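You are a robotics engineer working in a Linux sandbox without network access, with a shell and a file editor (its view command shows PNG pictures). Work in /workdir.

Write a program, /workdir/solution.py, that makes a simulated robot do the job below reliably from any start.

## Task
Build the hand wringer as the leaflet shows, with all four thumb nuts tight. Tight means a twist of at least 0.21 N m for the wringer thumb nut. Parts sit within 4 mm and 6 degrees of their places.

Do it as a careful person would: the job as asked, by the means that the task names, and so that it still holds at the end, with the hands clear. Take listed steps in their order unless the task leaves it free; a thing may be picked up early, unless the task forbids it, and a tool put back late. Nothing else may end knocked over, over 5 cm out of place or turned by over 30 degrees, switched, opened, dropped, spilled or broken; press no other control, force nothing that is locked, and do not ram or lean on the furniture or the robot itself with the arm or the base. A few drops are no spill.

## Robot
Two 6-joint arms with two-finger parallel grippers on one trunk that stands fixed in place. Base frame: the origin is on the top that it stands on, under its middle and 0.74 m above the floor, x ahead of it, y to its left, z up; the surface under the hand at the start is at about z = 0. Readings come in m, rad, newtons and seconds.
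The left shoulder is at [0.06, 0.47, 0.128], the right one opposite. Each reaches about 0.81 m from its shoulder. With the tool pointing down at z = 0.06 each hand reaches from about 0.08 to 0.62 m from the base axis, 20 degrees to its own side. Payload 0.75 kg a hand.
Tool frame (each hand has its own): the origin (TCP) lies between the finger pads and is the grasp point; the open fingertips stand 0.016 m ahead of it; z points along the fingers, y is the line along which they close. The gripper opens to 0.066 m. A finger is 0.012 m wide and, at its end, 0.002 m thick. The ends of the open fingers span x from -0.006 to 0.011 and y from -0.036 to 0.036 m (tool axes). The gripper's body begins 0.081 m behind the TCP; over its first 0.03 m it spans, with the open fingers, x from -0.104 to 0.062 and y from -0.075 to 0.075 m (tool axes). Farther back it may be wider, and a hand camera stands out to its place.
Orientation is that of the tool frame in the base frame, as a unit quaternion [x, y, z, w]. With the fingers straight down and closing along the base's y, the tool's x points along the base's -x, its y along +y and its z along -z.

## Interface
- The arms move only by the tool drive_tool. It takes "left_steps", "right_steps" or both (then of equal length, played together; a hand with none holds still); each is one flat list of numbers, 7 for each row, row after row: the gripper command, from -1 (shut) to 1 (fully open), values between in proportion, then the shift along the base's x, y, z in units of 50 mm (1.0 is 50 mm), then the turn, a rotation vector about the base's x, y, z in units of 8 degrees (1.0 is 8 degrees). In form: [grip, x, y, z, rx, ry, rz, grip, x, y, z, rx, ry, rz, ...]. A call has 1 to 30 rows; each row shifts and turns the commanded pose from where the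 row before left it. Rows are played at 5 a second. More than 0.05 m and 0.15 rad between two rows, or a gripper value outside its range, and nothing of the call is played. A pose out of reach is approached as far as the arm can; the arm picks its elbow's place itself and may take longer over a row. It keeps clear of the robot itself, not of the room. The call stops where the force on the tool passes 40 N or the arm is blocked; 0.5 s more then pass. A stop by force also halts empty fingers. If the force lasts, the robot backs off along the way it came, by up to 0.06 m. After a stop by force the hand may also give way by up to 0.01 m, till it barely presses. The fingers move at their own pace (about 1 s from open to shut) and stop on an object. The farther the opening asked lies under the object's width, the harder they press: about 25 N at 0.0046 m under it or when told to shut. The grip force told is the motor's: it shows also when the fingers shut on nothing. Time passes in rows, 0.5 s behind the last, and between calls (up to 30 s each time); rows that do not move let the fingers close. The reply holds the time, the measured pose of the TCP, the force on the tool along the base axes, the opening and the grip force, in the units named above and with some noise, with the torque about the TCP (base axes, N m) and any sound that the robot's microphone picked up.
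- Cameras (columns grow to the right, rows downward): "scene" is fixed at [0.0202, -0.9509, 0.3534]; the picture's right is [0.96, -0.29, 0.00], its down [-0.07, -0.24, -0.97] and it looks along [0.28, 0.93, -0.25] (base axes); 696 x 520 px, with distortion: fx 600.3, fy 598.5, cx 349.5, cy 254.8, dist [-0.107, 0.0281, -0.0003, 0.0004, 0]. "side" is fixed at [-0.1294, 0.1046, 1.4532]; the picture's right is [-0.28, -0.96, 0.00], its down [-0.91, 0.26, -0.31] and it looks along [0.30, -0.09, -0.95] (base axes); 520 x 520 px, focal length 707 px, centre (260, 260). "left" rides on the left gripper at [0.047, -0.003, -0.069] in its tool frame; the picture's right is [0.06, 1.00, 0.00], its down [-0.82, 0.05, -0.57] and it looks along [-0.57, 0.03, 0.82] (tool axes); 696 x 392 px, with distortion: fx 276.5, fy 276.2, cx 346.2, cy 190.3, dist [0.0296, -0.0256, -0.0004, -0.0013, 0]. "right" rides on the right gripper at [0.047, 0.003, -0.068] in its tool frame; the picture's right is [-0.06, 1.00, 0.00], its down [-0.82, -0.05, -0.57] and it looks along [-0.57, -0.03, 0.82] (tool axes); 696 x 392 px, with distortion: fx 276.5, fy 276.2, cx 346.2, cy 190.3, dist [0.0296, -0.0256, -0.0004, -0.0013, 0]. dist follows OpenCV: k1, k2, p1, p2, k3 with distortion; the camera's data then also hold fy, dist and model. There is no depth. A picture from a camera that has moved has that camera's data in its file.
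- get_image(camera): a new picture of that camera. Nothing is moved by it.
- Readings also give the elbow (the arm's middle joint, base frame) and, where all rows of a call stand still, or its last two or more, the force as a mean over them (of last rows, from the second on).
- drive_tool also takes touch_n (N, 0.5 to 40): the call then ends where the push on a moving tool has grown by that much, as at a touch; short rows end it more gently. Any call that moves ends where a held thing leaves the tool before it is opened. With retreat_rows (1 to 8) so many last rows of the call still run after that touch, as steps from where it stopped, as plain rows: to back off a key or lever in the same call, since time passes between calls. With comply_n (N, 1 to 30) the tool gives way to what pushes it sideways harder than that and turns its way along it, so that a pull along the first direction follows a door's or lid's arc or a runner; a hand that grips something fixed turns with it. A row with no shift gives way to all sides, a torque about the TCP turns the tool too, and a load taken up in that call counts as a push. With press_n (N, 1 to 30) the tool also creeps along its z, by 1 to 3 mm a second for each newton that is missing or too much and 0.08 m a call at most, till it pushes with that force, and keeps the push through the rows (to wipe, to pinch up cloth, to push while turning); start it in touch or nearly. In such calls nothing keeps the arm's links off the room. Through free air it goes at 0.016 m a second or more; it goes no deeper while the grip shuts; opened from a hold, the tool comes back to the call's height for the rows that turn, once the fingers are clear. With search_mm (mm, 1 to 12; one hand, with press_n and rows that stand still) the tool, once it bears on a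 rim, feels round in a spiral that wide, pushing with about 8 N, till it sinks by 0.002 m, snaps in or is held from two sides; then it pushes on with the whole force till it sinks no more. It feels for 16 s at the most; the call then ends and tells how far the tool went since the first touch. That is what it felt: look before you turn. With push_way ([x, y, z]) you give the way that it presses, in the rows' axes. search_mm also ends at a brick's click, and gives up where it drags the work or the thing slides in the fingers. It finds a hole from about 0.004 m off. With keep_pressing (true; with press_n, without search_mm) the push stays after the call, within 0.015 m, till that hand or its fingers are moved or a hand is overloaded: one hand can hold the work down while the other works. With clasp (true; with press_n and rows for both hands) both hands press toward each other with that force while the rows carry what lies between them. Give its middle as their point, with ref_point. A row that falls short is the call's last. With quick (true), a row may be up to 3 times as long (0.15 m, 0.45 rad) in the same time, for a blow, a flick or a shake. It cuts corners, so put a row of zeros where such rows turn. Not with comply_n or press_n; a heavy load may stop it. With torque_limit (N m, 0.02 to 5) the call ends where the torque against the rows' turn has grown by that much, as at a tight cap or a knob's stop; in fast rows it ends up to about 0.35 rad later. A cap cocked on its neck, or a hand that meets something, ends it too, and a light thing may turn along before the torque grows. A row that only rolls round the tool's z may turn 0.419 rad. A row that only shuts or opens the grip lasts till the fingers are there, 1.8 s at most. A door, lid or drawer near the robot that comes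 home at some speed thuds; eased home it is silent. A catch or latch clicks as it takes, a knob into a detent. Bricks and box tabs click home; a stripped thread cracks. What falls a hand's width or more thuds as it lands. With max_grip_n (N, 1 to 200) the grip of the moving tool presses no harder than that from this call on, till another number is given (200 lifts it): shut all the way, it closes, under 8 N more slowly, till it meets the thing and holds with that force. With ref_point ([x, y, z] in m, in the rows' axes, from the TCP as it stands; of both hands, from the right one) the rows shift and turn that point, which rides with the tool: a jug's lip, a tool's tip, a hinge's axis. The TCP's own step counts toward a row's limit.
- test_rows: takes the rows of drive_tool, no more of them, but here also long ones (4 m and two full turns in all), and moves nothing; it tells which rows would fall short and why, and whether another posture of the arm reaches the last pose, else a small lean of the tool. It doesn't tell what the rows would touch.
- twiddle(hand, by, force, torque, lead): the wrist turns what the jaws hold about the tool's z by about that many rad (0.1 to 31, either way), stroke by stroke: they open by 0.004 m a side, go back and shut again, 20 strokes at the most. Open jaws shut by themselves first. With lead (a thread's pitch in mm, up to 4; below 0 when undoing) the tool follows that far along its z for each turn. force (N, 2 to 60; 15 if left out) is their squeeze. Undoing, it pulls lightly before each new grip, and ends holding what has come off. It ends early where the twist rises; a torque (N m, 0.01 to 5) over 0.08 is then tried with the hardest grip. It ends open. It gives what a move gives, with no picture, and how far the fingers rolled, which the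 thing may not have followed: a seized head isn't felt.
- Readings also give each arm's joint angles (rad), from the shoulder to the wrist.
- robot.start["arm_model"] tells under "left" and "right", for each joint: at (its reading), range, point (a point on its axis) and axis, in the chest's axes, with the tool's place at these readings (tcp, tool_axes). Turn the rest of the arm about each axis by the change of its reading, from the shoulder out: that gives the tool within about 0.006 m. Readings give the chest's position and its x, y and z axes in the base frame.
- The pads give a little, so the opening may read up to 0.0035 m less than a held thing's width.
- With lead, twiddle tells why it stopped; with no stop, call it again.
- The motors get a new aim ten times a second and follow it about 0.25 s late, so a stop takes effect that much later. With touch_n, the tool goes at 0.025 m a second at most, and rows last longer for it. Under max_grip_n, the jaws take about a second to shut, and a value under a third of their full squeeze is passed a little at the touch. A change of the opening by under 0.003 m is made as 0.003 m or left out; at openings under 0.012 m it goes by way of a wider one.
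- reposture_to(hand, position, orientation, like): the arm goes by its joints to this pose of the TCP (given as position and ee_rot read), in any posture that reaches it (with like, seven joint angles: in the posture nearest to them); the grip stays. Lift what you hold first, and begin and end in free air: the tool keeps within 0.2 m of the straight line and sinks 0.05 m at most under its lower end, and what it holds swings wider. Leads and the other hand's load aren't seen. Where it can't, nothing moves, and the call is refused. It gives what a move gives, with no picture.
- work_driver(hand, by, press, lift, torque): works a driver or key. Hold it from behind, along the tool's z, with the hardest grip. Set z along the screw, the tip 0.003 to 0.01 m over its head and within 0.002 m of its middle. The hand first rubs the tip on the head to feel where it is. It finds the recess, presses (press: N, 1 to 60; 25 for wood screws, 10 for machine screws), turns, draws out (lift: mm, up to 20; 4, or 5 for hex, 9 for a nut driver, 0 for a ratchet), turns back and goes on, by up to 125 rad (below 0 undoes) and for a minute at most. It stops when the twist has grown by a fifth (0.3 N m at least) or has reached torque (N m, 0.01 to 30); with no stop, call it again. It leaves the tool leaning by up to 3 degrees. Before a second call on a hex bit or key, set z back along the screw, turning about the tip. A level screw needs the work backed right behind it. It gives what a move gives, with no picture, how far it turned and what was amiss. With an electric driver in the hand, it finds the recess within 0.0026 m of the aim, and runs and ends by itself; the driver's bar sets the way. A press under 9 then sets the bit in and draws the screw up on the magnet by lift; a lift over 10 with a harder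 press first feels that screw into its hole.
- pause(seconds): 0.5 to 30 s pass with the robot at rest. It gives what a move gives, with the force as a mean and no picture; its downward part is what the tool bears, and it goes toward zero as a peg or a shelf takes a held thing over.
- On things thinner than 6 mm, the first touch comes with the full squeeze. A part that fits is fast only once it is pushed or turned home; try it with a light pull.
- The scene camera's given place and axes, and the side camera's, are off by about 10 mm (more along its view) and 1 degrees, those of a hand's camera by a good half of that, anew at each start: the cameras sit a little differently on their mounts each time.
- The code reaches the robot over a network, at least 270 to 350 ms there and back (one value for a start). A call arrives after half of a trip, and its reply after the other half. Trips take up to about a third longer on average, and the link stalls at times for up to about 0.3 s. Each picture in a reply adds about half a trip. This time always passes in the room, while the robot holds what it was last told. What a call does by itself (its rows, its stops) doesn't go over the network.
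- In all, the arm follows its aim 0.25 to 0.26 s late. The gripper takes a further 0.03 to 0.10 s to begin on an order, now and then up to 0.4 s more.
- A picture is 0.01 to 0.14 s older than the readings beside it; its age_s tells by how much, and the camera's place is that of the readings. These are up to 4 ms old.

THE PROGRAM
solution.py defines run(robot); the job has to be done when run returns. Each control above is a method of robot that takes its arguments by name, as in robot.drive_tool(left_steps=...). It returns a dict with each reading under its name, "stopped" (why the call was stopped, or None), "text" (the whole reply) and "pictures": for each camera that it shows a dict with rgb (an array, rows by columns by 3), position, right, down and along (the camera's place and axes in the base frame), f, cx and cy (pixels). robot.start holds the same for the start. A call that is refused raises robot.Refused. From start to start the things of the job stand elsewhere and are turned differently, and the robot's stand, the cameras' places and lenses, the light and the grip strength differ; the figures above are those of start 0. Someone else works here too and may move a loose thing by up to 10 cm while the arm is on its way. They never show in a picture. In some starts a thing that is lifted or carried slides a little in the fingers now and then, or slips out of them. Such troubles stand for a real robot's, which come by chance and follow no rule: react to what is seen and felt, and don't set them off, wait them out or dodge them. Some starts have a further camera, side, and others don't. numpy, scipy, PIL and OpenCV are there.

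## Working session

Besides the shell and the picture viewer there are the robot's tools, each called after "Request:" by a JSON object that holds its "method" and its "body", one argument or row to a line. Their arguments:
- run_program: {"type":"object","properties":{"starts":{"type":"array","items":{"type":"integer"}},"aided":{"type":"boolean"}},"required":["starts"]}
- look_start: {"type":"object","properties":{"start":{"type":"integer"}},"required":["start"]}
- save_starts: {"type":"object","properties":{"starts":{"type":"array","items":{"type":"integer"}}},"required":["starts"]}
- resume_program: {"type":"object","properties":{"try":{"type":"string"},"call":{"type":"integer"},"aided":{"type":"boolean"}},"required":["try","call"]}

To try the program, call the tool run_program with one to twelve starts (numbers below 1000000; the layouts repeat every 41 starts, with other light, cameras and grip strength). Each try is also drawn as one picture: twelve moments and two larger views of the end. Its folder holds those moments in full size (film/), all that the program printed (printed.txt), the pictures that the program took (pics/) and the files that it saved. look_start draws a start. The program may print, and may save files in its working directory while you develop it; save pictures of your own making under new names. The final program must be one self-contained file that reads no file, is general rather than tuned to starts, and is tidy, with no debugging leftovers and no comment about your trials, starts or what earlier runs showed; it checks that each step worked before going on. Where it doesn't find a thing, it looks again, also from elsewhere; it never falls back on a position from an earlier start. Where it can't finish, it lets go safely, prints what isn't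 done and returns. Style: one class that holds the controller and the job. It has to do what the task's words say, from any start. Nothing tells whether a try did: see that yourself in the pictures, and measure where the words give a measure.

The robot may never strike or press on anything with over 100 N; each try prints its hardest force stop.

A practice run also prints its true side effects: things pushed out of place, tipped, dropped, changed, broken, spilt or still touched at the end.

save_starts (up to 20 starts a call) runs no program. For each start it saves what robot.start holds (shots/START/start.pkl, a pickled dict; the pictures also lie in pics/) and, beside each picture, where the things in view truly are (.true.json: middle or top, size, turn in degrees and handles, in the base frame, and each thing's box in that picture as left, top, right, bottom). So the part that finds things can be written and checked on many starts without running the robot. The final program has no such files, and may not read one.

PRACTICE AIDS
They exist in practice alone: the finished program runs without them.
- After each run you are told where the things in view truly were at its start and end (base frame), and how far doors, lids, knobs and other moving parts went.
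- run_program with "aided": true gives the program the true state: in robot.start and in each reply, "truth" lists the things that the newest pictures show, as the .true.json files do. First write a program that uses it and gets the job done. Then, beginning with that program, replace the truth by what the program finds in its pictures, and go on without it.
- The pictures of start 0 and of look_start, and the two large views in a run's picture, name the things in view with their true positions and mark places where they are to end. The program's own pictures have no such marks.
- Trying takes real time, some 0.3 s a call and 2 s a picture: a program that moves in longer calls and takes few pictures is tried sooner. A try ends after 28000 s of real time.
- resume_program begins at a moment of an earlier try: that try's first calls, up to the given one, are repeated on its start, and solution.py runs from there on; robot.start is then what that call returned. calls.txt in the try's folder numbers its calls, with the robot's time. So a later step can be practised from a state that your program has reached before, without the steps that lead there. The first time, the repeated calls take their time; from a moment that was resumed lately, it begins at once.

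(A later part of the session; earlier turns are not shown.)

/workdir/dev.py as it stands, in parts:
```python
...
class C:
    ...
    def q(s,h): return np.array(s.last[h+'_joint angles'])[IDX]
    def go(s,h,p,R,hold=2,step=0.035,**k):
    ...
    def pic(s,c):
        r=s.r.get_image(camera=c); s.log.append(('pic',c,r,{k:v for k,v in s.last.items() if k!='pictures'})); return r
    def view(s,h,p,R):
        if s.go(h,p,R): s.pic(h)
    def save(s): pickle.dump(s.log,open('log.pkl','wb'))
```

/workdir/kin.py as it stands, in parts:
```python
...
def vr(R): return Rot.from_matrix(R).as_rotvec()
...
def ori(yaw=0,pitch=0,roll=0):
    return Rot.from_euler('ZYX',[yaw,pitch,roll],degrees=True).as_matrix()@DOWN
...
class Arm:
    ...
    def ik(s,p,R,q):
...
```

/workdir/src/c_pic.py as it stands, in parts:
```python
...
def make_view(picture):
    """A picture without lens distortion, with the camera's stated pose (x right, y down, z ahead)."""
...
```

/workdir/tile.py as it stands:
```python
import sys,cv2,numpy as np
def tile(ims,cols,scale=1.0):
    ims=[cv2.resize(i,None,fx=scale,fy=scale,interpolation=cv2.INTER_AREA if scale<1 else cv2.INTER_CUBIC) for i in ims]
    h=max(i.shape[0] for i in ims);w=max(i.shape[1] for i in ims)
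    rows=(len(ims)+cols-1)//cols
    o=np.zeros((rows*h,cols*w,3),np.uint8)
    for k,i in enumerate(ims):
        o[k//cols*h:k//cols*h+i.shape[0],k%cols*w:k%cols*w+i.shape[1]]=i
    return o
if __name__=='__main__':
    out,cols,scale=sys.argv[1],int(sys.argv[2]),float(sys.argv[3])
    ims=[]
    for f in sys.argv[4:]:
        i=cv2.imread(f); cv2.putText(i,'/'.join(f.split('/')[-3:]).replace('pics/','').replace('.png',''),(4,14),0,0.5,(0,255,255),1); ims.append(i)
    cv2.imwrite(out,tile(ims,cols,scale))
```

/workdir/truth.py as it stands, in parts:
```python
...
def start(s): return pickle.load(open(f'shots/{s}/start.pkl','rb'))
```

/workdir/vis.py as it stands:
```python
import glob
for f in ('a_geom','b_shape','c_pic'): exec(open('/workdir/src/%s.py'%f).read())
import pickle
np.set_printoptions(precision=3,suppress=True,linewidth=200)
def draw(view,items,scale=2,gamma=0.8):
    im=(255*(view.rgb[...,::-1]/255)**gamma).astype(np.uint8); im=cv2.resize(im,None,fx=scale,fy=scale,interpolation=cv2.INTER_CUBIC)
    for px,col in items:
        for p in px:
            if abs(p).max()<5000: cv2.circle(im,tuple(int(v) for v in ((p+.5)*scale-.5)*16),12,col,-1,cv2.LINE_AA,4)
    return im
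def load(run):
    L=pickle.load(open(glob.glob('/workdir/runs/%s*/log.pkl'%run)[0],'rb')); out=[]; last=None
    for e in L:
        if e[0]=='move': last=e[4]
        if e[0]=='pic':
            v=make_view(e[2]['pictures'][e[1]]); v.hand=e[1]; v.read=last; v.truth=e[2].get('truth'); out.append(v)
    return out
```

View /workdir/v/a.png

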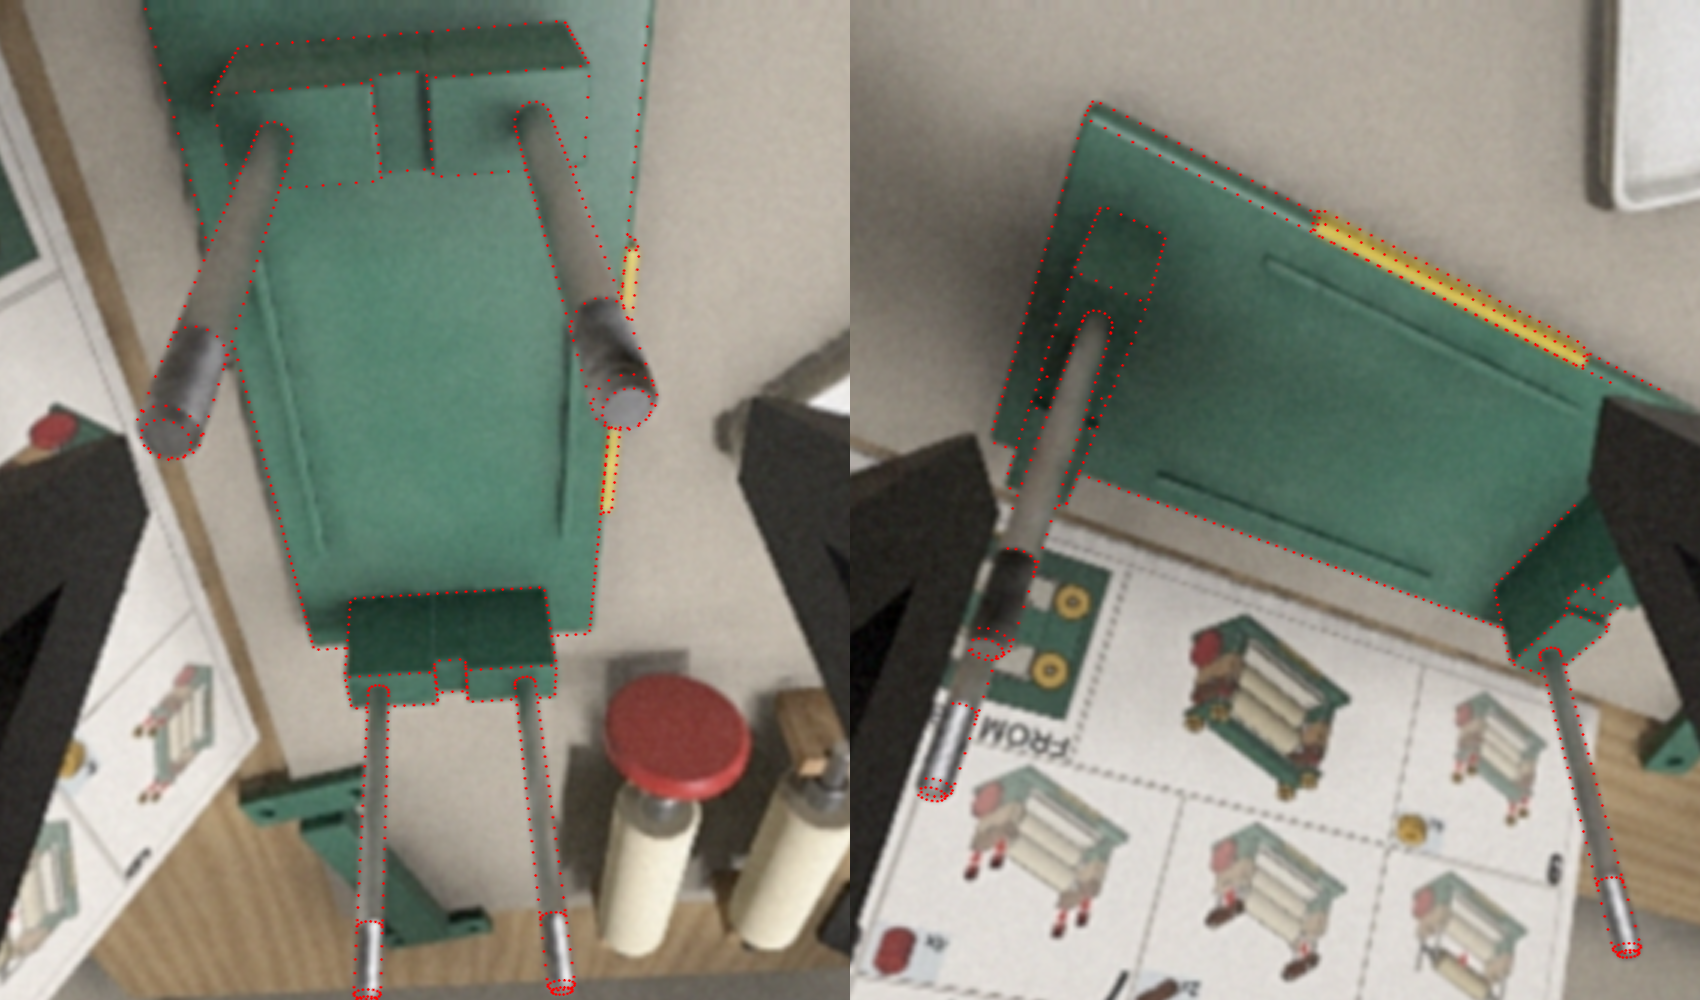

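```bash
cd /workdir; cat >> dev.py <<'E'
    def go2(s,T,hold=2,step=0.045):
        D={}
        for h,(p,R) in T.items():
            p=np.array(p,float);q,e=s.A[h].ik(p,R,s.q(h))
            if e>1e-3 or q[2]<0.3: print('unreachable',h,p,e,q); continue
            D[h]=(p-s.cmd[h][0],vr(R@s.cmd[h][1].T)); s.cmd[h]=(p,R)
        if not D: return []
        n=int(max(max(1,np.ceil(np.linalg.norm(d)/step),np.ceil(np.linalg.norm(w)/0.14)) for d,w in D.values()))
        rows={h:[[s.g[h],*(d/n/0.05),*(np.degrees(w)/n/8)]]*n+[[s.g[h],0,0,0,0,0,0]]*hold for h,(d,w) in D.items()}
        for i in range(0,n+hold,30):
            s.last=s.r.drive_tool(**{h+'_steps':[float(x) for r in rows[h][i:i+30] for x in r] for h in rows})
        if s.last['stopped']: print(s.last['stopped'])
        s.log.append(('move',None,None,None,{k:v for k,v in s.last.items() if k!='pictures'}))
        return list(D)
E
cat > solution.py <<'E'
import sys; sys.path.insert(0,'/workdir')
from dev import *
def run(robot):
    c=C(robot); c.verbose=False
    def P(sg,x,y,z,yaw,pitch): return ([x,y*sg,z],ori(-yaw*sg,pitch))
    def both(l,r):
        for h in c.go2({'left':P(1,*l),'right':P(-1,*r)}): c.pic(h)
    both((.30,.36,.25,0,25),(.30,.40,.25,0,25))
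    both((.36,.32,.25,0,10),(.36,.36,.25,0,10))
    both((.44,.36,.25,0,0),(.44,.36,.25,0,0))
    both((.50,.38,.22,0,-5),(.50,.38,.22,0,-5))
    both((.38,.36,.25,0,0),(.40,.18,.24,0,0))
    both((.32,.36,.25,0,0),(.38,.16,.24,50,0))
    both((.32,.36,.2,0,0),(.42,.16,.23,90,-10))
    both((.32,.36,.25,0,0),(.35,.10,.23,0,0))
    both((.32,.36,.25,0,0),(.28,.16,.25,0,25))
    both((.38,.18,.24,50,0),(.3,.36,.25,0,0))
    for l in ((.42,.16,.23,90,-10),(.35,.10,.23,0,0),(.27,.10,.25,0,20)):
        c.view('left',*P(1,*l))
    c.go('left',*P(1,.3,.36,.25,0,0))
    c.pic('scene')
    T=robot.start['truth']; T=T['things'] if isinstance(T,dict) else T
    T=[t for t in T if t['tilt']>8 and 'roller' not in t['name'] and t['centre'][1]<0][:4]
    for t in T:
        x,y,z=t['centre']; yaw=np.degrees(np.arctan2(y+.47,x-.06))
        c.go('right',[x,y,.22],ori(yaw),hold=0)
        c.view('right',[x,y,.10],ori(yaw))
        c.go('right',[x,y,.22],ori(yaw),hold=0)
    c.save()
E
```

```text
(no output)
```

Request:
{"method": "run_program", "body": {
  "starts": [1,2,3,4,7,13,18,19,24,25,29,33],
  "aided": true
}}

```text
start 1: the program ran to its end; ended at 66 s after 50 calls; force stops 0; side effects: none; picture: runs/005_start1/film.png
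truly, at the start (base frame, m): drip pan middle [0.179, -0.005, 0.017], turned -38.0 degrees; drive roller middle [0.327, 0.277, 0.05], turned -90.0 degrees; pressure roller middle [0.247, 0.29, 0.05], turned -90.0 degrees; tall bearing block middle [0.532, -0.335, 0.027], turned 132.0 degrees; short bearing block middle [0.267, -0.209, 0.019], turned 60.0 degrees; tall bearing block middle [0.445, -0.339, 0.029], turned 29.0 degrees; short bearing block middle [0.339, -0.435, 0.018], turned 38.0 degrees; wringer yoke middle [0.493, 0.354, 0.019], turned 37.0 degrees; rubber buffer middle [0.402, -0.407, 0.019], turned -81.0 degrees; rubber buffer middle [0.3, -0.305, 0.019], turned 15.0 degrees; rubber buffer middle [0.454, -0.15, 0.019], turned -3.0 degrees; rubber buffer middle [0.431, -0.196, 0.019], turned -29.0 degrees; wringer thumb nut middle [0.2, -0.318, 0.017], turned 158.0 degrees; wringer thumb nut middle [0.213, -0.149, 0.017], turned -121.0 degrees; wringer thumb nut middle [0.367, -0.178, 0.017], turned -177.0 degrees; wringer thumb nut middle [0.466, -0.44, 0.009], turned 113.0 degrees
truly, at the end (base frame, m): drip pan middle [0.179, -0.005, 0.017], turned -38.0 degrees; drive roller middle [0.327, 0.277, 0.05], turned -90.0 degrees; pressure roller middle [0.247, 0.29, 0.05], turned -90.0 degrees; tall bearing block middle [0.532, -0.335, 0.027], turned 132.0 degrees; short bearing block middle [0.267, -0.209, 0.019], turned 60.0 degrees; tall bearing block middle [0.445, -0.339, 0.029], turned 29.0 degrees; short bearing block middle [0.339, -0.435, 0.018], turned 38.0 degrees; wringer yoke middle [0.493, 0.354, 0.019], turned 37.0 degrees; rubber buffer middle [0.402, -0.407, 0.019], turned -81.0 degrees; rubber buffer middle [0.3, -0.305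, 0.019], turned 15.0 degrees; rubber buffer middle [0.454, -0.15, 0.019], turned -3.0 degrees; rubber buffer middle [0.431, -0.196, 0.019], turned -29.0 degrees; wringer thumb nut middle [0.2, -0.318, 0.017], turned 158.0 degrees; wringer thumb nut middle [0.213, -0.149, 0.017], turned -121.0 degrees; wringer thumb nut middle [0.367, -0.178, 0.017], turned -177.0 degrees; wringer thumb nut middle [0.466, -0.44, 0.009], turned 113.0 degrees

start 2: the program ran to its end; ended at 58 s after 46 calls; force stops 0; side effects: none; picture: runs/005_start2/film.png
truly, at the start (base frame, m): drip pan middle [0.218, 0.026, 0.018], turned 61.0 degrees; drive roller middle [0.327, 0.327, 0.05], turned -90.0 degrees; pressure roller middle [0.247, 0.34, 0.05], turned -90.0 degrees; tall bearing block middle [0.527, -0.24, 0.028], turned 82.0 degrees; short bearing block middle [0.336, -0.387, 0.018], turned -171.0 degrees; tall bearing block middle [0.436, -0.109, 0.029], turned -98.0 degrees; short bearing block middle [0.39, -0.291, 0.019], turned -178.0 degrees; wringer yoke middle [0.445, 0.401, 0.019], turned 84.0 degrees; rubber buffer middle [0.358, -0.117, 0.019], turned 6.0 degrees; rubber buffer middle [0.448, -0.362, 0.019], turned -147.0 degrees; rubber buffer middle [0.376, -0.173, 0.019], turned -175.0 degrees; rubber buffer middle [0.195, -0.345, 0.019], turned 135.0 degrees; wringer thumb nut middle [0.192, -0.183, 0.017], turned -107.0 degrees; wringer thumb nut middle [0.266, -0.357, 0.017], turned 120.0 degrees; wringer thumb nut middle [0.284, -0.11, 0.017], turned -104.0 degrees; wringer thumb nut middle [0.435, -0.263, 0.017], turned 148.0 degrees
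truly, at the end (base frame, m): drip pan middle [0.218, 0.026, 0.018], turned 61.0 degrees; drive roller middle [0.327, 0.327, 0.05], turned -90.0 degrees; pressure roller middle [0.247, 0.34, 0.05], turned -90.0 degrees; tall bearing block middle [0.527, -0.24, 0.028], turned 82.0 degrees; short bearing block middle [0.336, -0.387, 0.018], turned -171.0 degrees; tall bearing block middle [0.436, -0.109, 0.029], turned -98.0 degrees; short bearing block middle [0.39, -0.291, 0.019], turned -178.0 degrees; wringer yoke middle [0.445, 0.401, 0.019], turned 84.0 degrees; rubber buffer middle [0.358, -0.117, 0.019], turned 6.0 degrees; rubber buffer middle [0.448, -0.362, 0.019], turned -147.0 degrees; rubber buffer middle [0.376, -0.173, 0.019], turned -175.0 degrees; rubber buffer middle [0.195, -0.345, 0.019], turned 135.0 degrees; wringer thumb nut middle [0.192, -0.183, 0.017], turned -107.0 degrees; wringer thumb nut middle [0.266, -0.357, 0.017], turned 120.0 degrees; wringer thumb nut middle [0.284, -0.11, 0.017], turned -104.0 degrees; wringer thumb nut middle [0.435, -0.263, 0.017], turned 148.0 degrees

start 3: the program ran to its end; ended at 61 s after 46 calls; force stops 0; side effects: none; picture: runs/005_start3/film.png
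truly, at the start (base frame, m): drip pan middle [0.229, 0.029, 0.018], turned -169.0 degrees; drive roller middle [0.327, 0.277, 0.05], turned -90.0 degrees; pressure roller middle [0.247, 0.29, 0.05], turned -90.0 degrees; tall bearing block middle [0.468, -0.171, 0.029], turned 148.0 degrees; short bearing block middle [0.257, -0.126, 0.019], turned 72.0 degrees; tall bearing block middle [0.422, -0.444, 0.027], turned 157.0 degrees; short bearing block middle [0.414, -0.329, 0.019], turned 74.0 degrees; wringer yoke middle [0.469, 0.377, 0.019], turned -114.0 degrees; rubber buffer middle [0.455, -0.277, 0.019], turned -31.0 degrees; rubber buffer middle [0.345, -0.381, 0.019], turned -95.0 degrees; rubber buffer middle [0.387, -0.155, 0.019], turned 121.0 degrees; rubber buffer middle [0.19, -0.176, 0.019], turned 152.0 degrees; wringer thumb nut middle [0.18, -0.115, 0.012], turned 44.0 degrees; wringer thumb nut middle [0.222, -0.236, 0.017], turned 82.0 degrees; wringer thumb nut middle [0.517, -0.248, 0.017], turned -107.0 degrees; wringer thumb nut middle [0.265, -0.255, 0.017], turned -179.0 degrees
truly, at the end (base frame, m): drip pan middle [0.229, 0.029, 0.018], turned -169.0 degrees; drive roller middle [0.327, 0.277, 0.05], turned -90.0 degrees; pressure roller middle [0.247, 0.29, 0.05], turned -90.0 degrees; tall bearing block middle [0.468, -0.171, 0.029], turned 148.0 degrees; short bearing block middle [0.257, -0.126, 0.019], turned 72.0 degrees; tall bearing block middle [0.422, -0.444, 0.027], turned 157.0 degrees; short bearing block middle [0.414, -0.329, 0.019], turned 74.0 degrees; wringer yoke middle [0.469, 0.377, 0.019], turned -114.0 degrees; rubber buffer middle [0.455, -0.277, 0.019], turned -31.0 degrees; rubber buffer middle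 [0.345, -0.381, 0.019], turned -95.0 degrees; rubber buffer middle [0.387, -0.155, 0.019], turned 121.0 degrees; rubber buffer middle [0.19, -0.176, 0.019], turned 152.0 degrees; wringer thumb nut middle [0.18, -0.115, 0.012], turned 44.0 degrees; wringer thumb nut middle [0.222, -0.236, 0.017], turned 82.0 degrees; wringer thumb nut middle [0.517, -0.248, 0.017], turned -107.0 degrees; wringer thumb nut middle [0.265, -0.255, 0.017], turned -179.0 degrees

start 4: the program ran to its end; ended at 62 s after 46 calls; force stops 0; side effects: none; picture: runs/005_start4/film.png
truly, at the start (base frame, m): drip pan middle [0.224, -0.001, 0.018], turned 172.0 degrees; drive roller middle [0.327, 0.227, 0.05], turned -90.0 degrees; pressure roller middle [0.247, 0.24, 0.05], turned -90.0 degrees; tall bearing block middle [0.242, -0.2, 0.029], turned 9.0 degrees; short bearing block middle [0.317, -0.286, 0.019], turned -92.0 degrees; tall bearing block middle [0.403, -0.519, 0.014], turned -59.0 degrees; short bearing block middle [0.488, -0.446, 0.019], turned -164.0 degrees; wringer yoke middle [0.514, 0.283, 0.019], turned 146.0 degrees; rubber buffer middle [0.201, -0.428, 0.019], turned -175.0 degrees; rubber buffer middle [0.192, -0.082, 0.019], turned -115.0 degrees; rubber buffer middle [0.479, -0.363, 0.019], turned -135.0 degrees; rubber buffer middle [0.406, -0.393, 0.019], turned -170.0 degrees; wringer thumb nut middle [0.179, -0.227, 0.012], turned 107.0 degrees; wringer thumb nut middle [0.297, -0.161, 0.017], turned -12.0 degrees; wringer thumb nut middle [0.419, -0.329, 0.017], turned 31.0 degrees; wringer thumb nut middle [0.349, -0.359, 0.017], turned 112.0 degrees
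truly, at the end (base frame, m): drip pan middle [0.224, -0.001, 0.018], turned 172.0 degrees; drive roller middle [0.327, 0.227, 0.05], turned -90.0 degrees; pressure roller middle [0.247, 0.24, 0.05], turned -90.0 degrees; tall bearing block middle [0.242, -0.2, 0.029], turned 9.0 degrees; short bearing block middle [0.317, -0.286, 0.019], turned -92.0 degrees; tall bearing block middle [0.403, -0.519, 0.014], turned -59.0 degrees; short bearing block middle [0.488, -0.446, 0.019], turned -164.0 degrees; wringer yoke middle [0.514, 0.283, 0.019], turned 146.0 degrees; rubber buffer middle [0.201, -0.428, 0.019], turned -175.0 degrees; rubber buffer middle [0.192, -0.082, 0.019], turned -115.0 degrees; rubber buffer middle [0.479, -0.363, 0.019], turned -135.0 degrees; rubber buffer middle [0.406, -0.393, 0.019], turned -170.0 degrees; wringer thumb nut middle [0.179, -0.227, 0.012], turned 107.0 degrees; wringer thumb nut middle [0.297, -0.161, 0.017], turned -12.0 degrees; wringer thumb nut middle [0.419, -0.329, 0.017], turned 31.0 degrees; wringer thumb nut middle [0.349, -0.359, 0.017], turned 112.0 degrees

start 7: the program ran to its end; ended at 76 s after 54 calls; force stops 0; side effects: none; picture: runs/005_start7/film.png
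truly, at the start (base frame, m): drip pan middle [0.233, 0.008, 0.018], turned 135.0 degrees; drive roller middle [0.327, 0.277, 0.05], turned -90.0 degrees; pressure roller middle [0.247, 0.29, 0.05], turned -90.0 degrees; tall bearing block middle [0.413, -0.261, 0.029], turned 70.0 degrees; short bearing block middle [0.254, -0.394, 0.019], turned -68.0 degrees; tall bearing block middle [0.508, -0.456, 0.01], turned 121.0 degrees; short bearing block middle [0.511, -0.312, 0.019], turned -84.0 degrees; wringer yoke middle [0.523, 0.3, 0.019], turned -163.0 degrees; rubber buffer middle [0.44, -0.143, 0.019], turned 82.0 degrees; rubber buffer middle [0.299, -0.132, 0.019], turned 105.0 degrees; rubber buffer middle [0.166, -0.249, 0.008], turned -87.0 degrees; rubber buffer middle [0.174, -0.36, 0.008], turned -86.0 degrees; wringer thumb nut middle [0.44, -0.315, 0.017], turned 167.0 degrees; wringer thumb nut middle [0.179, -0.146, 0.012], turned -79.0 degrees; wringer thumb nut middle [0.33, -0.286, 0.017], turned 104.0 degrees; wringer thumb nut middle [0.33, -0.402, 0.017], turned -54.0 degrees
truly, at the end (base frame, m): drip pan middle [0.233, 0.008, 0.018], turned 135.0 degrees; drive roller middle [0.327, 0.277, 0.05], turned -90.0 degrees; pressure roller middle [0.247, 0.29, 0.05], turned -90.0 degrees; tall bearing block middle [0.413, -0.261, 0.029], turned 70.0 degrees; short bearing block middle [0.254, -0.394, 0.019], turned -68.0 degrees; tall bearing block middle [0.508, -0.456, 0.01], turned 121.0 degrees; short bearing block middle [0.511, -0.312, 0.019], turned -84.0 degrees; wringer yoke middle [0.523, 0.3, 0.019], turned -163.0 degrees; rubber buffer middle [0.44, -0.143, 0.019], turned 82.0 degrees; rubber buffer middle [0.299, -0.132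, 0.019], turned 105.0 degrees; rubber buffer middle [0.166, -0.249, 0.008], turned -87.0 degrees; rubber buffer middle [0.174, -0.36, 0.008], turned -86.0 degrees; wringer thumb nut middle [0.44, -0.315, 0.017], turned 167.0 degrees; wringer thumb nut middle [0.179, -0.146, 0.012], turned -79.0 degrees; wringer thumb nut middle [0.33, -0.286, 0.017], turned 104.0 degrees; wringer thumb nut middle [0.33, -0.402, 0.017], turned -54.0 degrees

start 13: the program ran to its end; ended at 75 s after 54 calls; force stops 0; side effects: none; picture: runs/005_start13/film.png
truly, at the start (base frame, m): drip pan middle [0.216, 0.051, 0.018], turned -177.0 degrees; drive roller middle [0.327, 0.277, 0.05], turned -90.0 degrees; pressure roller middle [0.247, 0.29, 0.05], turned -90.0 degrees; tall bearing block middle [0.196, -0.172, 0.029], turned 46.0 degrees; short bearing block middle [0.445, -0.437, 0.018], turned 19.0 degrees; tall bearing block middle [0.46, -0.292, 0.029], turned 88.0 degrees; short bearing block middle [0.384, -0.358, 0.019], turned -10.0 degrees; wringer yoke middle [0.448, 0.28, 0.019], turned -90.0 degrees; rubber buffer middle [0.296, -0.44, 0.01], turned 33.0 degrees; rubber buffer middle [0.269, -0.114, 0.019], turned -14.0 degrees; rubber buffer middle [0.323, -0.133, 0.019], turned 162.0 degrees; rubber buffer middle [0.296, -0.061, 0.019], turned -115.0 degrees; wringer thumb nut middle [0.219, -0.438, 0.012], turned 46.0 degrees; wringer thumb nut middle [0.2, -0.083, 0.017], turned 31.0 degrees; wringer thumb nut middle [0.526, -0.359, 0.012], turned -94.0 degrees; wringer thumb nut middle [0.172, -0.346, 0.014], turned 91.0 degrees
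truly, at the end (base frame, m): drip pan middle [0.216, 0.051, 0.018], turned -177.0 degrees; drive roller middle [0.327, 0.277, 0.05], turned -90.0 degrees; pressure roller middle [0.247, 0.29, 0.05], turned -90.0 degrees; tall bearing block middle [0.196, -0.172, 0.029], turned 46.0 degrees; short bearing block middle [0.445, -0.437, 0.018], turned 19.0 degrees; tall bearing block middle [0.46, -0.292, 0.029], turned 88.0 degrees; short bearing block middle [0.384, -0.358, 0.019], turned -10.0 degrees; wringer yoke middle [0.448, 0.28, 0.019], turned -90.0 degrees; rubber buffer middle [0.296, -0.44, 0.01], turned 33.0 degrees; rubber buffer middle [0.269, -0.114, 0.019], turned -14.0 degrees; rubber buffer middle [0.323, -0.133, 0.019], turned 162.0 degrees; rubber buffer middle [0.296, -0.061, 0.019], turned -115.0 degrees; wringer thumb nut middle [0.219, -0.438, 0.012], turned 46.0 degrees; wringer thumb nut middle [0.2, -0.083, 0.017], turned 31.0 degrees; wringer thumb nut middle [0.526, -0.359, 0.012], turned -94.0 degrees; wringer thumb nut middle [0.172, -0.346, 0.014], turned 91.0 degrees

start 18: the program ran to its end; ended at 59 s after 46 calls; force stops 0; side effects: none; picture: runs/005_start18/film.png
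truly, at the start (base frame, m): drip pan middle [0.228, -0.011, 0.018], turned 6.0 degrees; drive roller middle [0.327, 0.277, 0.05], turned -90.0 degrees; pressure roller middle [0.247, 0.29, 0.05], turned -90.0 degrees; tall bearing block middle [0.15, -0.131, 0.01], turned -98.0 degrees; short bearing block middle [0.496, -0.428, 0.019], turned -94.0 degrees; tall bearing block middle [0.158, -0.268, 0.01], turned -167.0 degrees; short bearing block middle [0.513, -0.322, 0.019], turned 77.0 degrees; wringer yoke middle [0.448, 0.28, 0.019], turned -90.0 degrees; rubber buffer middle [0.363, -0.293, 0.019], turned 129.0 degrees; rubber buffer middle [0.451, -0.236, 0.019], turned 66.0 degrees; rubber buffer middle [0.201, -0.333, 0.019], turned 114.0 degrees; rubber buffer middle [0.491, -0.264, 0.019], turned 163.0 degrees; wringer thumb nut middle [0.295, -0.352, 0.017], turned -25.0 degrees; wringer thumb nut middle [0.412, -0.483, 0.008], turned 139.0 degrees; wringer thumb nut middle [0.393, -0.194, 0.017], turned -136.0 degrees; wringer thumb nut middle [0.225, -0.419, 0.017], turned 103.0 degrees
truly, at the end (base frame, m): drip pan middle [0.228, -0.011, 0.018], turned 6.0 degrees; drive roller middle [0.327, 0.277, 0.05], turned -90.0 degrees; pressure roller middle [0.247, 0.29, 0.05], turned -90.0 degrees; tall bearing block middle [0.15, -0.131, 0.01], turned -98.0 degrees; short bearing block middle [0.496, -0.428, 0.019], turned -94.0 degrees; tall bearing block middle [0.158, -0.268, 0.01], turned -167.0 degrees; short bearing block middle [0.513, -0.322, 0.019], turned 77.0 degrees; wringer yoke middle [0.448, 0.28, 0.019], turned -90.0 degrees; rubber buffer middle [0.363, -0.293, 0.019], turned 129.0 degrees; rubber buffer middle [0.451,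 -0.236, 0.019], turned 66.0 degrees; rubber buffer middle [0.201, -0.333, 0.019], turned 114.0 degrees; rubber buffer middle [0.491, -0.264, 0.019], turned 163.0 degrees; wringer thumb nut middle [0.295, -0.352, 0.017], turned -25.0 degrees; wringer thumb nut middle [0.412, -0.483, 0.008], turned 139.0 degrees; wringer thumb nut middle [0.393, -0.194, 0.017], turned -136.0 degrees; wringer thumb nut middle [0.225, -0.419, 0.017], turned 103.0 degrees

start 19: the program ran to its end; ended at 69 s after 50 calls; force stops 0; side effects: none; picture: runs/005_start19/film.png
truly, at the start (base frame, m): drip pan middle [0.217, 0.021, 0.018], turned 54.0 degrees; drive roller middle [0.327, 0.277, 0.05], turned -90.0 degrees; pressure roller middle [0.247, 0.29, 0.05], turned -90.0 degrees; tall bearing block middle [0.422, -0.209, 0.029], turned 76.0 degrees; short bearing block middle [0.162, -0.163, 0.01], turned -175.0 degrees; tall bearing block middle [0.492, -0.229, 0.029], turned -173.0 degrees; short bearing block middle [0.49, -0.376, 0.019], turned 85.0 degrees; wringer yoke middle [0.448, 0.28, 0.019], turned -90.0 degrees; rubber buffer middle [0.322, -0.402, 0.019], turned 88.0 degrees; rubber buffer middle [0.426, -0.353, 0.019], turned 3.0 degrees; rubber buffer middle [0.253, -0.407, 0.019], turned 3.0 degrees; rubber buffer middle [0.178, -0.376, 0.01], turned 79.0 degrees; wringer thumb nut middle [0.336, -0.163, 0.017], turned -112.0 degrees; wringer thumb nut middle [0.374, -0.312, 0.017], turned 16.0 degrees; wringer thumb nut middle [0.386, -0.437, 0.013], turned 70.0 degrees; wringer thumb nut middle [0.194, -0.444, 0.014], turned -1.0 degrees
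truly, at the end (base frame, m): drip pan middle [0.217, 0.021, 0.018], turned 54.0 degrees; drive roller middle [0.327, 0.277, 0.05], turned -90.0 degrees; pressure roller middle [0.247, 0.29, 0.05], turned -90.0 degrees; tall bearing block middle [0.422, -0.209, 0.029], turned 76.0 degrees; short bearing block middle [0.162, -0.163, 0.01], turned -175.0 degrees; tall bearing block middle [0.492, -0.229, 0.029], turned -173.0 degrees; short bearing block middle [0.49, -0.376, 0.019], turned 85.0 degrees; wringer yoke middle [0.448, 0.28, 0.019], turned -90.0 degrees; rubber buffer middle [0.322, -0.402, 0.019], turned 88.0 degrees; rubber buffer middle [0.426, -0.353, 0.019], turned 3.0 degrees; rubber buffer middle [0.253, -0.407, 0.019], turned 3.0 degrees; rubber buffer middle [0.178, -0.376, 0.01], turned 79.0 degrees; wringer thumb nut middle [0.336, -0.163, 0.017], turned -112.0 degrees; wringer thumb nut middle [0.374, -0.312, 0.017], turned 16.0 degrees; wringer thumb nut middle [0.386, -0.437, 0.013], turned 70.0 degrees; wringer thumb nut middle [0.194, -0.444, 0.014], turned -1.0 degrees

start 24: the program ran to its end; ended at 68 s after 54 calls; force stops 0; side effects: none; picture: runs/005_start24/film.png
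truly, at the start (base frame, m): drip pan middle [0.185, -0.1, 0.017], turned 176.0 degrees; drive roller middle [0.327, 0.277, 0.05], turned -90.0 degrees; pressure roller middle [0.247, 0.29, 0.05], turned -90.0 degrees; tall bearing block middle [0.438, -0.436, 0.028], turned 2.0 degrees; short bearing block middle [0.486, -0.233, 0.019], turned -91.0 degrees; tall bearing block middle [0.39, -0.302, 0.029], turned 106.0 degrees; short bearing block middle [0.307, -0.376, 0.019], turned -6.0 degrees; wringer yoke middle [0.447, 0.369, 0.019], turned -81.0 degrees; rubber buffer middle [0.24, -0.409, 0.019], turned -28.0 degrees; rubber buffer middle [0.206, -0.314, 0.019], turned 90.0 degrees; rubber buffer middle [0.361, -0.352, 0.019], turned 58.0 degrees; rubber buffer middle [0.531, -0.364, 0.008], turned -84.0 degrees; wringer thumb nut middle [0.469, -0.169, 0.017], turned -147.0 degrees; wringer thumb nut middle [0.527, -0.321, 0.011], turned 17.0 degrees; wringer thumb nut middle [0.179, -0.188, 0.012], turned -101.0 degrees; wringer thumb nut middle [0.502, -0.44, 0.01], turned -177.0 degrees
truly, at the end (base frame, m): drip pan middle [0.185, -0.1, 0.017], turned 176.0 degrees; drive roller middle [0.327, 0.277, 0.05], turned -90.0 degrees; pressure roller middle [0.247, 0.29, 0.05], turned -90.0 degrees; tall bearing block middle [0.438, -0.436, 0.028], turned 2.0 degrees; short bearing block middle [0.486, -0.233, 0.019], turned -91.0 degrees; tall bearing block middle [0.39, -0.302, 0.029], turned 106.0 degrees; short bearing block middle [0.307, -0.376, 0.019], turned -6.0 degrees; wringer yoke middle [0.447, 0.369, 0.019], turned -81.0 degrees; rubber buffer middle [0.24, -0.409, 0.019], turned -28.0 degrees; rubber buffer middle [0.206, -0.314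, 0.019], turned 90.0 degrees; rubber buffer middle [0.361, -0.352, 0.019], turned 58.0 degrees; rubber buffer middle [0.531, -0.364, 0.008], turned -84.0 degrees; wringer thumb nut middle [0.469, -0.169, 0.017], turned -147.0 degrees; wringer thumb nut middle [0.527, -0.321, 0.011], turned 17.0 degrees; wringer thumb nut middle [0.179, -0.188, 0.012], turned -101.0 degrees; wringer thumb nut middle [0.502, -0.44, 0.01], turned -177.0 degrees

start 25: the program ran to its end; ended at 72 s after 54 calls; force stops 0; side effects: none; picture: runs/005_start25/film.png
truly, at the start (base frame, m): drip pan middle [0.189, 0.018, 0.018], turned -115.0 degrees; drive roller middle [0.327, 0.227, 0.05], turned -90.0 degrees; pressure roller middle [0.247, 0.24, 0.05], turned -90.0 degrees; tall bearing block middle [0.177, -0.324, 0.027], turned 41.0 degrees; short bearing block middle [0.185, -0.214, 0.019], turned -38.0 degrees; tall bearing block middle [0.475, -0.508, 0.01], turned -170.0 degrees; short bearing block middle [0.402, -0.398, 0.019], turned 93.0 degrees; wringer yoke middle [0.498, 0.25, 0.019], turned -174.0 degrees; rubber buffer middle [0.192, -0.466, 0.019], turned 165.0 degrees; rubber buffer middle [0.333, -0.105, 0.019], turned 69.0 degrees; rubber buffer middle [0.267, -0.276, 0.019], turned 6.0 degrees; rubber buffer middle [0.167, -0.152, 0.008], turned 95.0 degrees; wringer thumb nut middle [0.296, 0.031, 0.017], turned -143.0 degrees; wringer thumb nut middle [0.337, -0.476, 0.017], turned -138.0 degrees; wringer thumb nut middle [0.512, -0.376, 0.017], turned -108.0 degrees; wringer thumb nut middle [0.248, -0.449, 0.017], turned -120.0 degrees
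truly, at the end (base frame, m): drip pan middle [0.189, 0.018, 0.018], turned -115.0 degrees; drive roller middle [0.327, 0.227, 0.05], turned -90.0 degrees; pressure roller middle [0.247, 0.24, 0.05], turned -90.0 degrees; tall bearing block middle [0.177, -0.324, 0.027], turned 41.0 degrees; short bearing block middle [0.185, -0.214, 0.019], turned -38.0 degrees; tall bearing block middle [0.475, -0.508, 0.01], turned -170.0 degrees; short bearing block middle [0.402, -0.398, 0.019], turned 93.0 degrees; wringer yoke middle [0.498, 0.25, 0.019], turned -174.0 degrees; rubber buffer middle [0.192, -0.466, 0.019], turned 165.0 degrees; rubber buffer middle [0.333, -0.105, 0.019], turned 69.0 degrees; rubber buffer middle [0.267, -0.276, 0.019], turned 6.0 degrees; rubber buffer middle [0.167, -0.152, 0.008], turned 95.0 degrees; wringer thumb nut middle [0.296, 0.031, 0.017], turned -143.0 degrees; wringer thumb nut middle [0.337, -0.476, 0.017], turned -138.0 degrees; wringer thumb nut middle [0.512, -0.376, 0.017], turned -108.0 degrees; wringer thumb nut middle [0.248, -0.449, 0.017], turned -120.0 degrees

start 29: the program ran to its end; ended at 65 s after 50 calls; force stops 0; side effects: none; picture: runs/005_start29/film.png
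truly, at the start (base frame, m): drip pan middle [0.263, 0.0, 0.018], turned -90.0 degrees; drive roller middle [0.327, 0.277, 0.05], turned -90.0 degrees; pressure roller middle [0.247, 0.29, 0.05], turned -90.0 degrees; tall bearing block middle [0.451, -0.241, 0.029], turned -123.0 degrees; short bearing block middle [0.405, -0.434, 0.018], turned 1.0 degrees; tall bearing block middle [0.552, -0.337, 0.01], turned -123.0 degrees; short bearing block middle [0.222, -0.427, 0.019], turned 147.0 degrees; wringer yoke middle [0.514, 0.333, 0.019], turned -15.0 degrees; rubber buffer middle [0.231, 0.124, 0.019], turned 158.0 degrees; rubber buffer middle [0.295, -0.125, 0.019], turned -153.0 degrees; rubber buffer middle [0.368, -0.381, 0.019], turned -64.0 degrees; rubber buffer middle [0.297, -0.176, 0.019], turned -1.0 degrees; wringer thumb nut middle [0.22, -0.143, 0.017], turned -104.0 degrees; wringer thumb nut middle [0.199, -0.219, 0.017], turned 178.0 degrees; wringer thumb nut middle [0.38, -0.278, 0.017], turned -115.0 degrees; wringer thumb nut middle [0.18, -0.281, 0.012], turned 5.0 degrees
truly, at the end (base frame, m): drip pan middle [0.263, 0.0, 0.018], turned -90.0 degrees; drive roller middle [0.327, 0.277, 0.05], turned -90.0 degrees; pressure roller middle [0.247, 0.29, 0.05], turned -90.0 degrees; tall bearing block middle [0.451, -0.241, 0.029], turned -123.0 degrees; short bearing block middle [0.405, -0.434, 0.018], turned 1.0 degrees; tall bearing block middle [0.552, -0.337, 0.01], turned -123.0 degrees; short bearing block middle [0.222, -0.427, 0.019], turned 147.0 degrees; wringer yoke middle [0.514, 0.333, 0.019], turned -15.0 degrees; rubber buffer middle [0.231, 0.124, 0.019], turned 158.0 degrees; rubber buffer middle [0.295, -0.125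, 0.019], turned -153.0 degrees; rubber buffer middle [0.368, -0.381, 0.019], turned -64.0 degrees; rubber buffer middle [0.297, -0.176, 0.019], turned -1.0 degrees; wringer thumb nut middle [0.22, -0.143, 0.017], turned -104.0 degrees; wringer thumb nut middle [0.199, -0.219, 0.017], turned 178.0 degrees; wringer thumb nut middle [0.38, -0.278, 0.017], turned -115.0 degrees; wringer thumb nut middle [0.18, -0.281, 0.012], turned 5.0 degrees

start 33: the program ran to its end; ended at 64 s after 50 calls; force stops 0; side effects: none; picture: runs/005_start33/film.png
truly, at the start (base frame, m): drip pan middle [0.226, 0.032, 0.018], turned 49.0 degrees; drive roller middle [0.327, 0.277, 0.05], turned -90.0 degrees; pressure roller middle [0.247, 0.29, 0.05], turned -90.0 degrees; tall bearing block middle [0.451, -0.213, 0.029], turned -78.0 degrees; short bearing block middle [0.438, -0.255, 0.019], turned -90.0 degrees; tall bearing block middle [0.511, -0.419, 0.029], turned -127.0 degrees; short bearing block middle [0.397, -0.376, 0.019], turned -156.0 degrees; wringer yoke middle [0.498, 0.341, 0.019], turned -64.0 degrees; rubber buffer middle [0.541, -0.258, 0.008], turned -90.0 degrees; rubber buffer middle [0.365, -0.294, 0.019], turned 56.0 degrees; rubber buffer middle [0.329, -0.141, 0.019], turned 172.0 degrees; rubber buffer middle [0.275, -0.115, 0.019], turned 72.0 degrees; wringer thumb nut middle [0.301, -0.411, 0.017], turned 0.0 degrees; wringer thumb nut middle [0.525, -0.355, 0.012], turned 99.0 degrees; wringer thumb nut middle [0.232, -0.438, 0.012], turned -128.0 degrees; wringer thumb nut middle [0.25, -0.331, 0.017], turned -157.0 degrees
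truly, at the end (base frame, m): drip pan middle [0.226, 0.032, 0.018], turned 49.0 degrees; drive roller middle [0.327, 0.277, 0.05], turned -90.0 degrees; pressure roller middle [0.247, 0.29, 0.05], turned -90.0 degrees; tall bearing block middle [0.451, -0.213, 0.029], turned -78.0 degrees; short bearing block middle [0.438, -0.255, 0.019], turned -90.0 degrees; tall bearing block middle [0.511, -0.419, 0.029], turned -127.0 degrees; short bearing block middle [0.397, -0.376, 0.019], turned -156.0 degrees; wringer yoke middle [0.498, 0.341, 0.019], turned -64.0 degrees; rubber buffer middle [0.541, -0.258, 0.008], turned -90.0 degrees; rubber buffer middle [0.365, -0.294, 0.019], turned 56.0 degrees; rubber buffer middle [0.329, -0.141, 0.019], turned 172.0 degrees; rubber buffer middle [0.275, -0.115, 0.019], turned 72.0 degrees; wringer thumb nut middle [0.301, -0.411, 0.017], turned 0.0 degrees; wringer thumb nut middle [0.525, -0.355, 0.012], turned 99.0 degrees; wringer thumb nut middle [0.232, -0.438, 0.012], turned -128.0 degrees; wringer thumb nut middle [0.25, -0.331, 0.017], turned -157.0 degrees
```

```bash
cd /workdir; ls runs; du -sh runs; df -h . | tail -1
```

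```text
003_start0
004_start8
005_start1
005_start13
005_start18
005_start19
005_start2
005_start24
005_start25
005_start29
005_start3
005_start33
005_start4
005_start7
589M	runs
/dev/vda        252G  2.5G   79G   3% /
```

```bash
cd /workdir; cat > t5.py <<'E'
from vis import *
from tile import tile
ims=[]
for s in (1,3,4,7,13,18,19,24,25,29,33):
    V=load('005_start%d/../005_start%d'%(s,s)) if 0 else None
    L=pickle.load(open('runs/005_start%d/log.pkl'%s,'rb'))
    pics=[e for e in L if e[0]=='pic']; k=[e[1] for e in pics].index('scene')
    for e in pics[k+1:]:
        v=make_view(e[2]['pictures']['right']); i=draw(v,[],1,0.8)[110:290,260:430].copy(); cv2.putText(i,str(s),(2,12),0,.4,(0,255,255)); ims.append(i)
cv2.imwrite('v/a.png',tile(ims,7,1.5))
E
python3 t5.py
```

```text
(no output)
```

View /workdir/v/a.png

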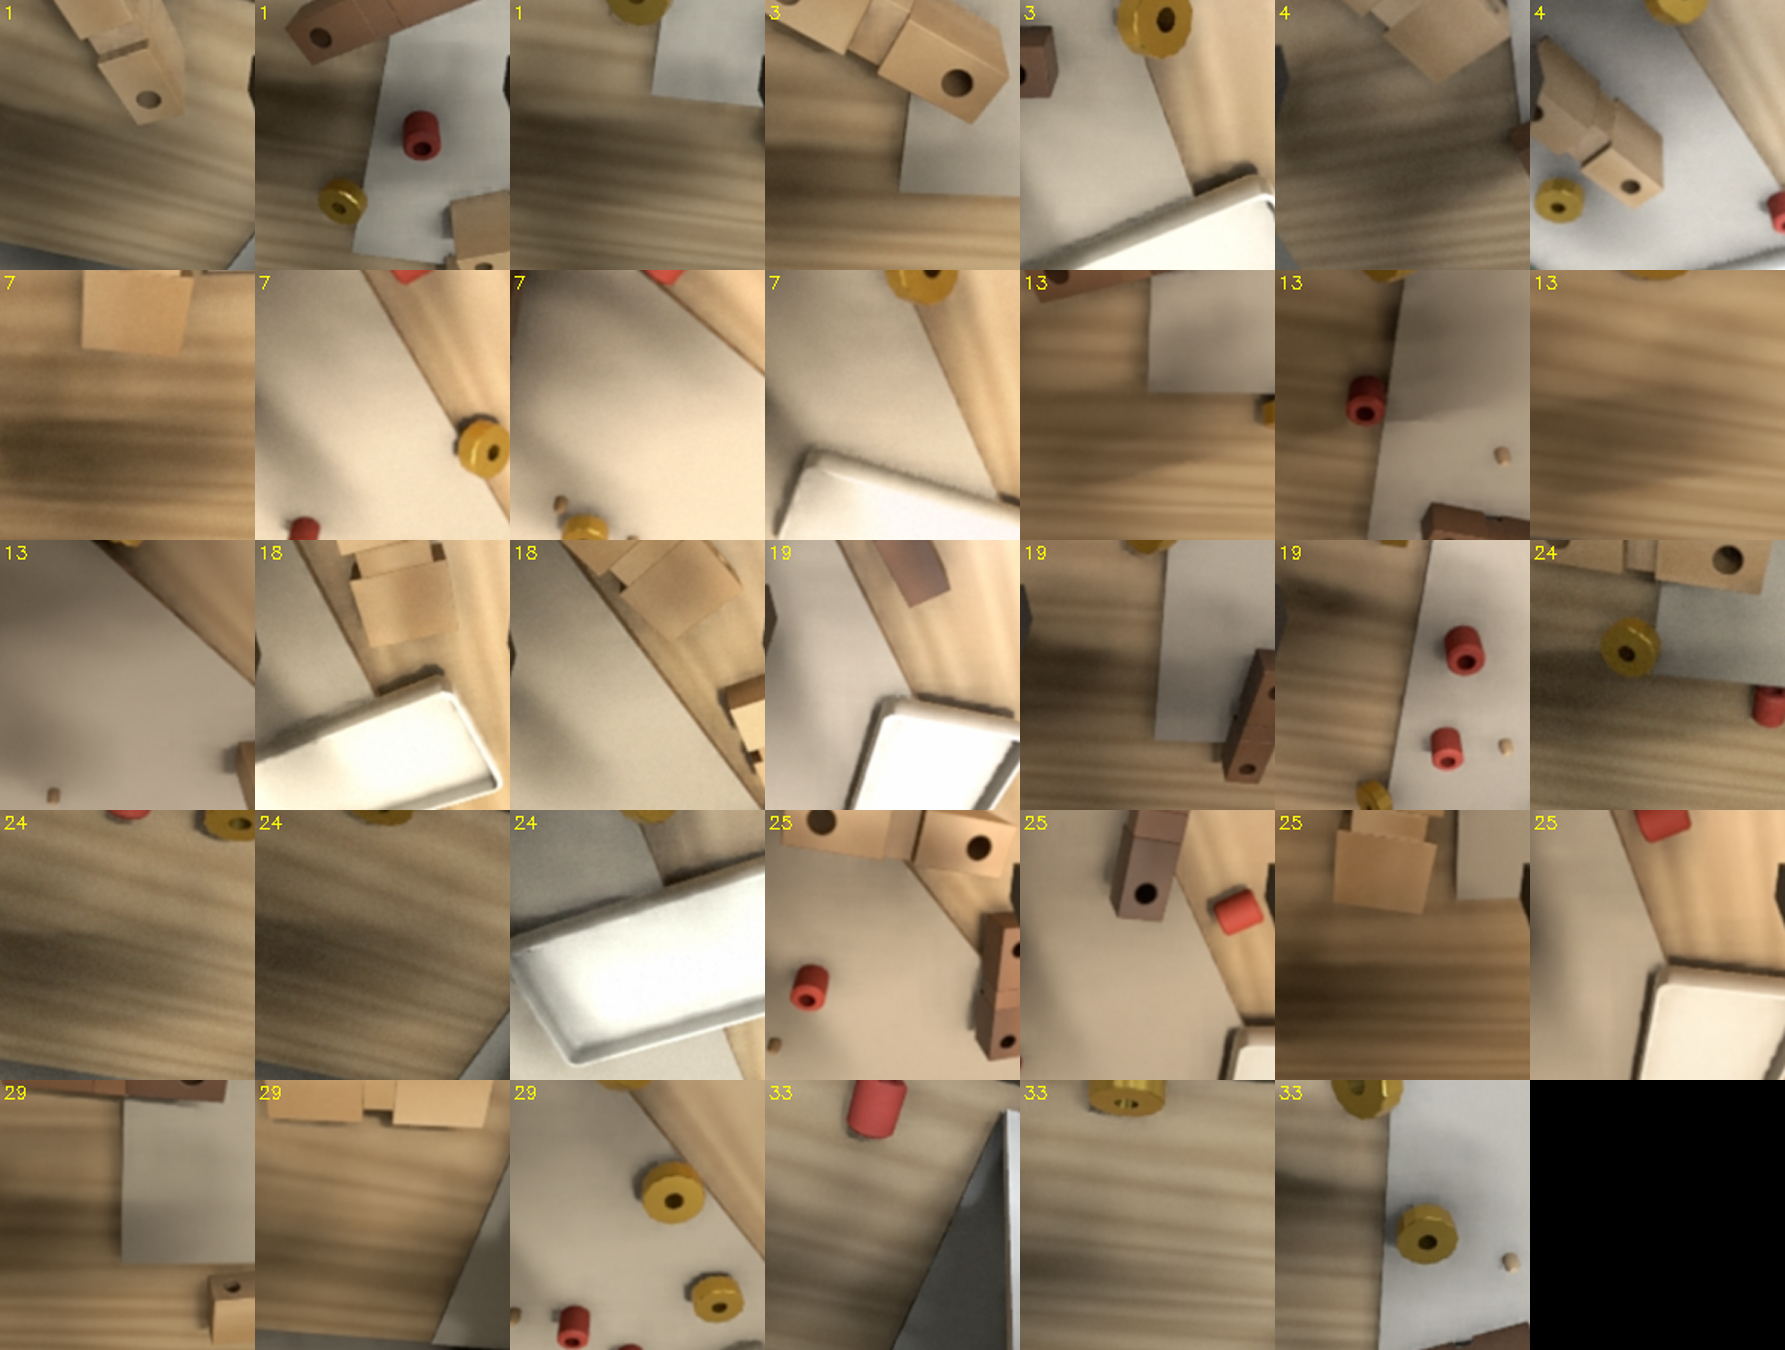

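```bash
cd /workdir; sed -i 's/\[110:290,260:430\]/[20:160,270:420]/; s/tile(ims,7,1.5)/tile(ims,7,1.8)/' t5.py; python3 t5.py
```

```text
(no output)
```

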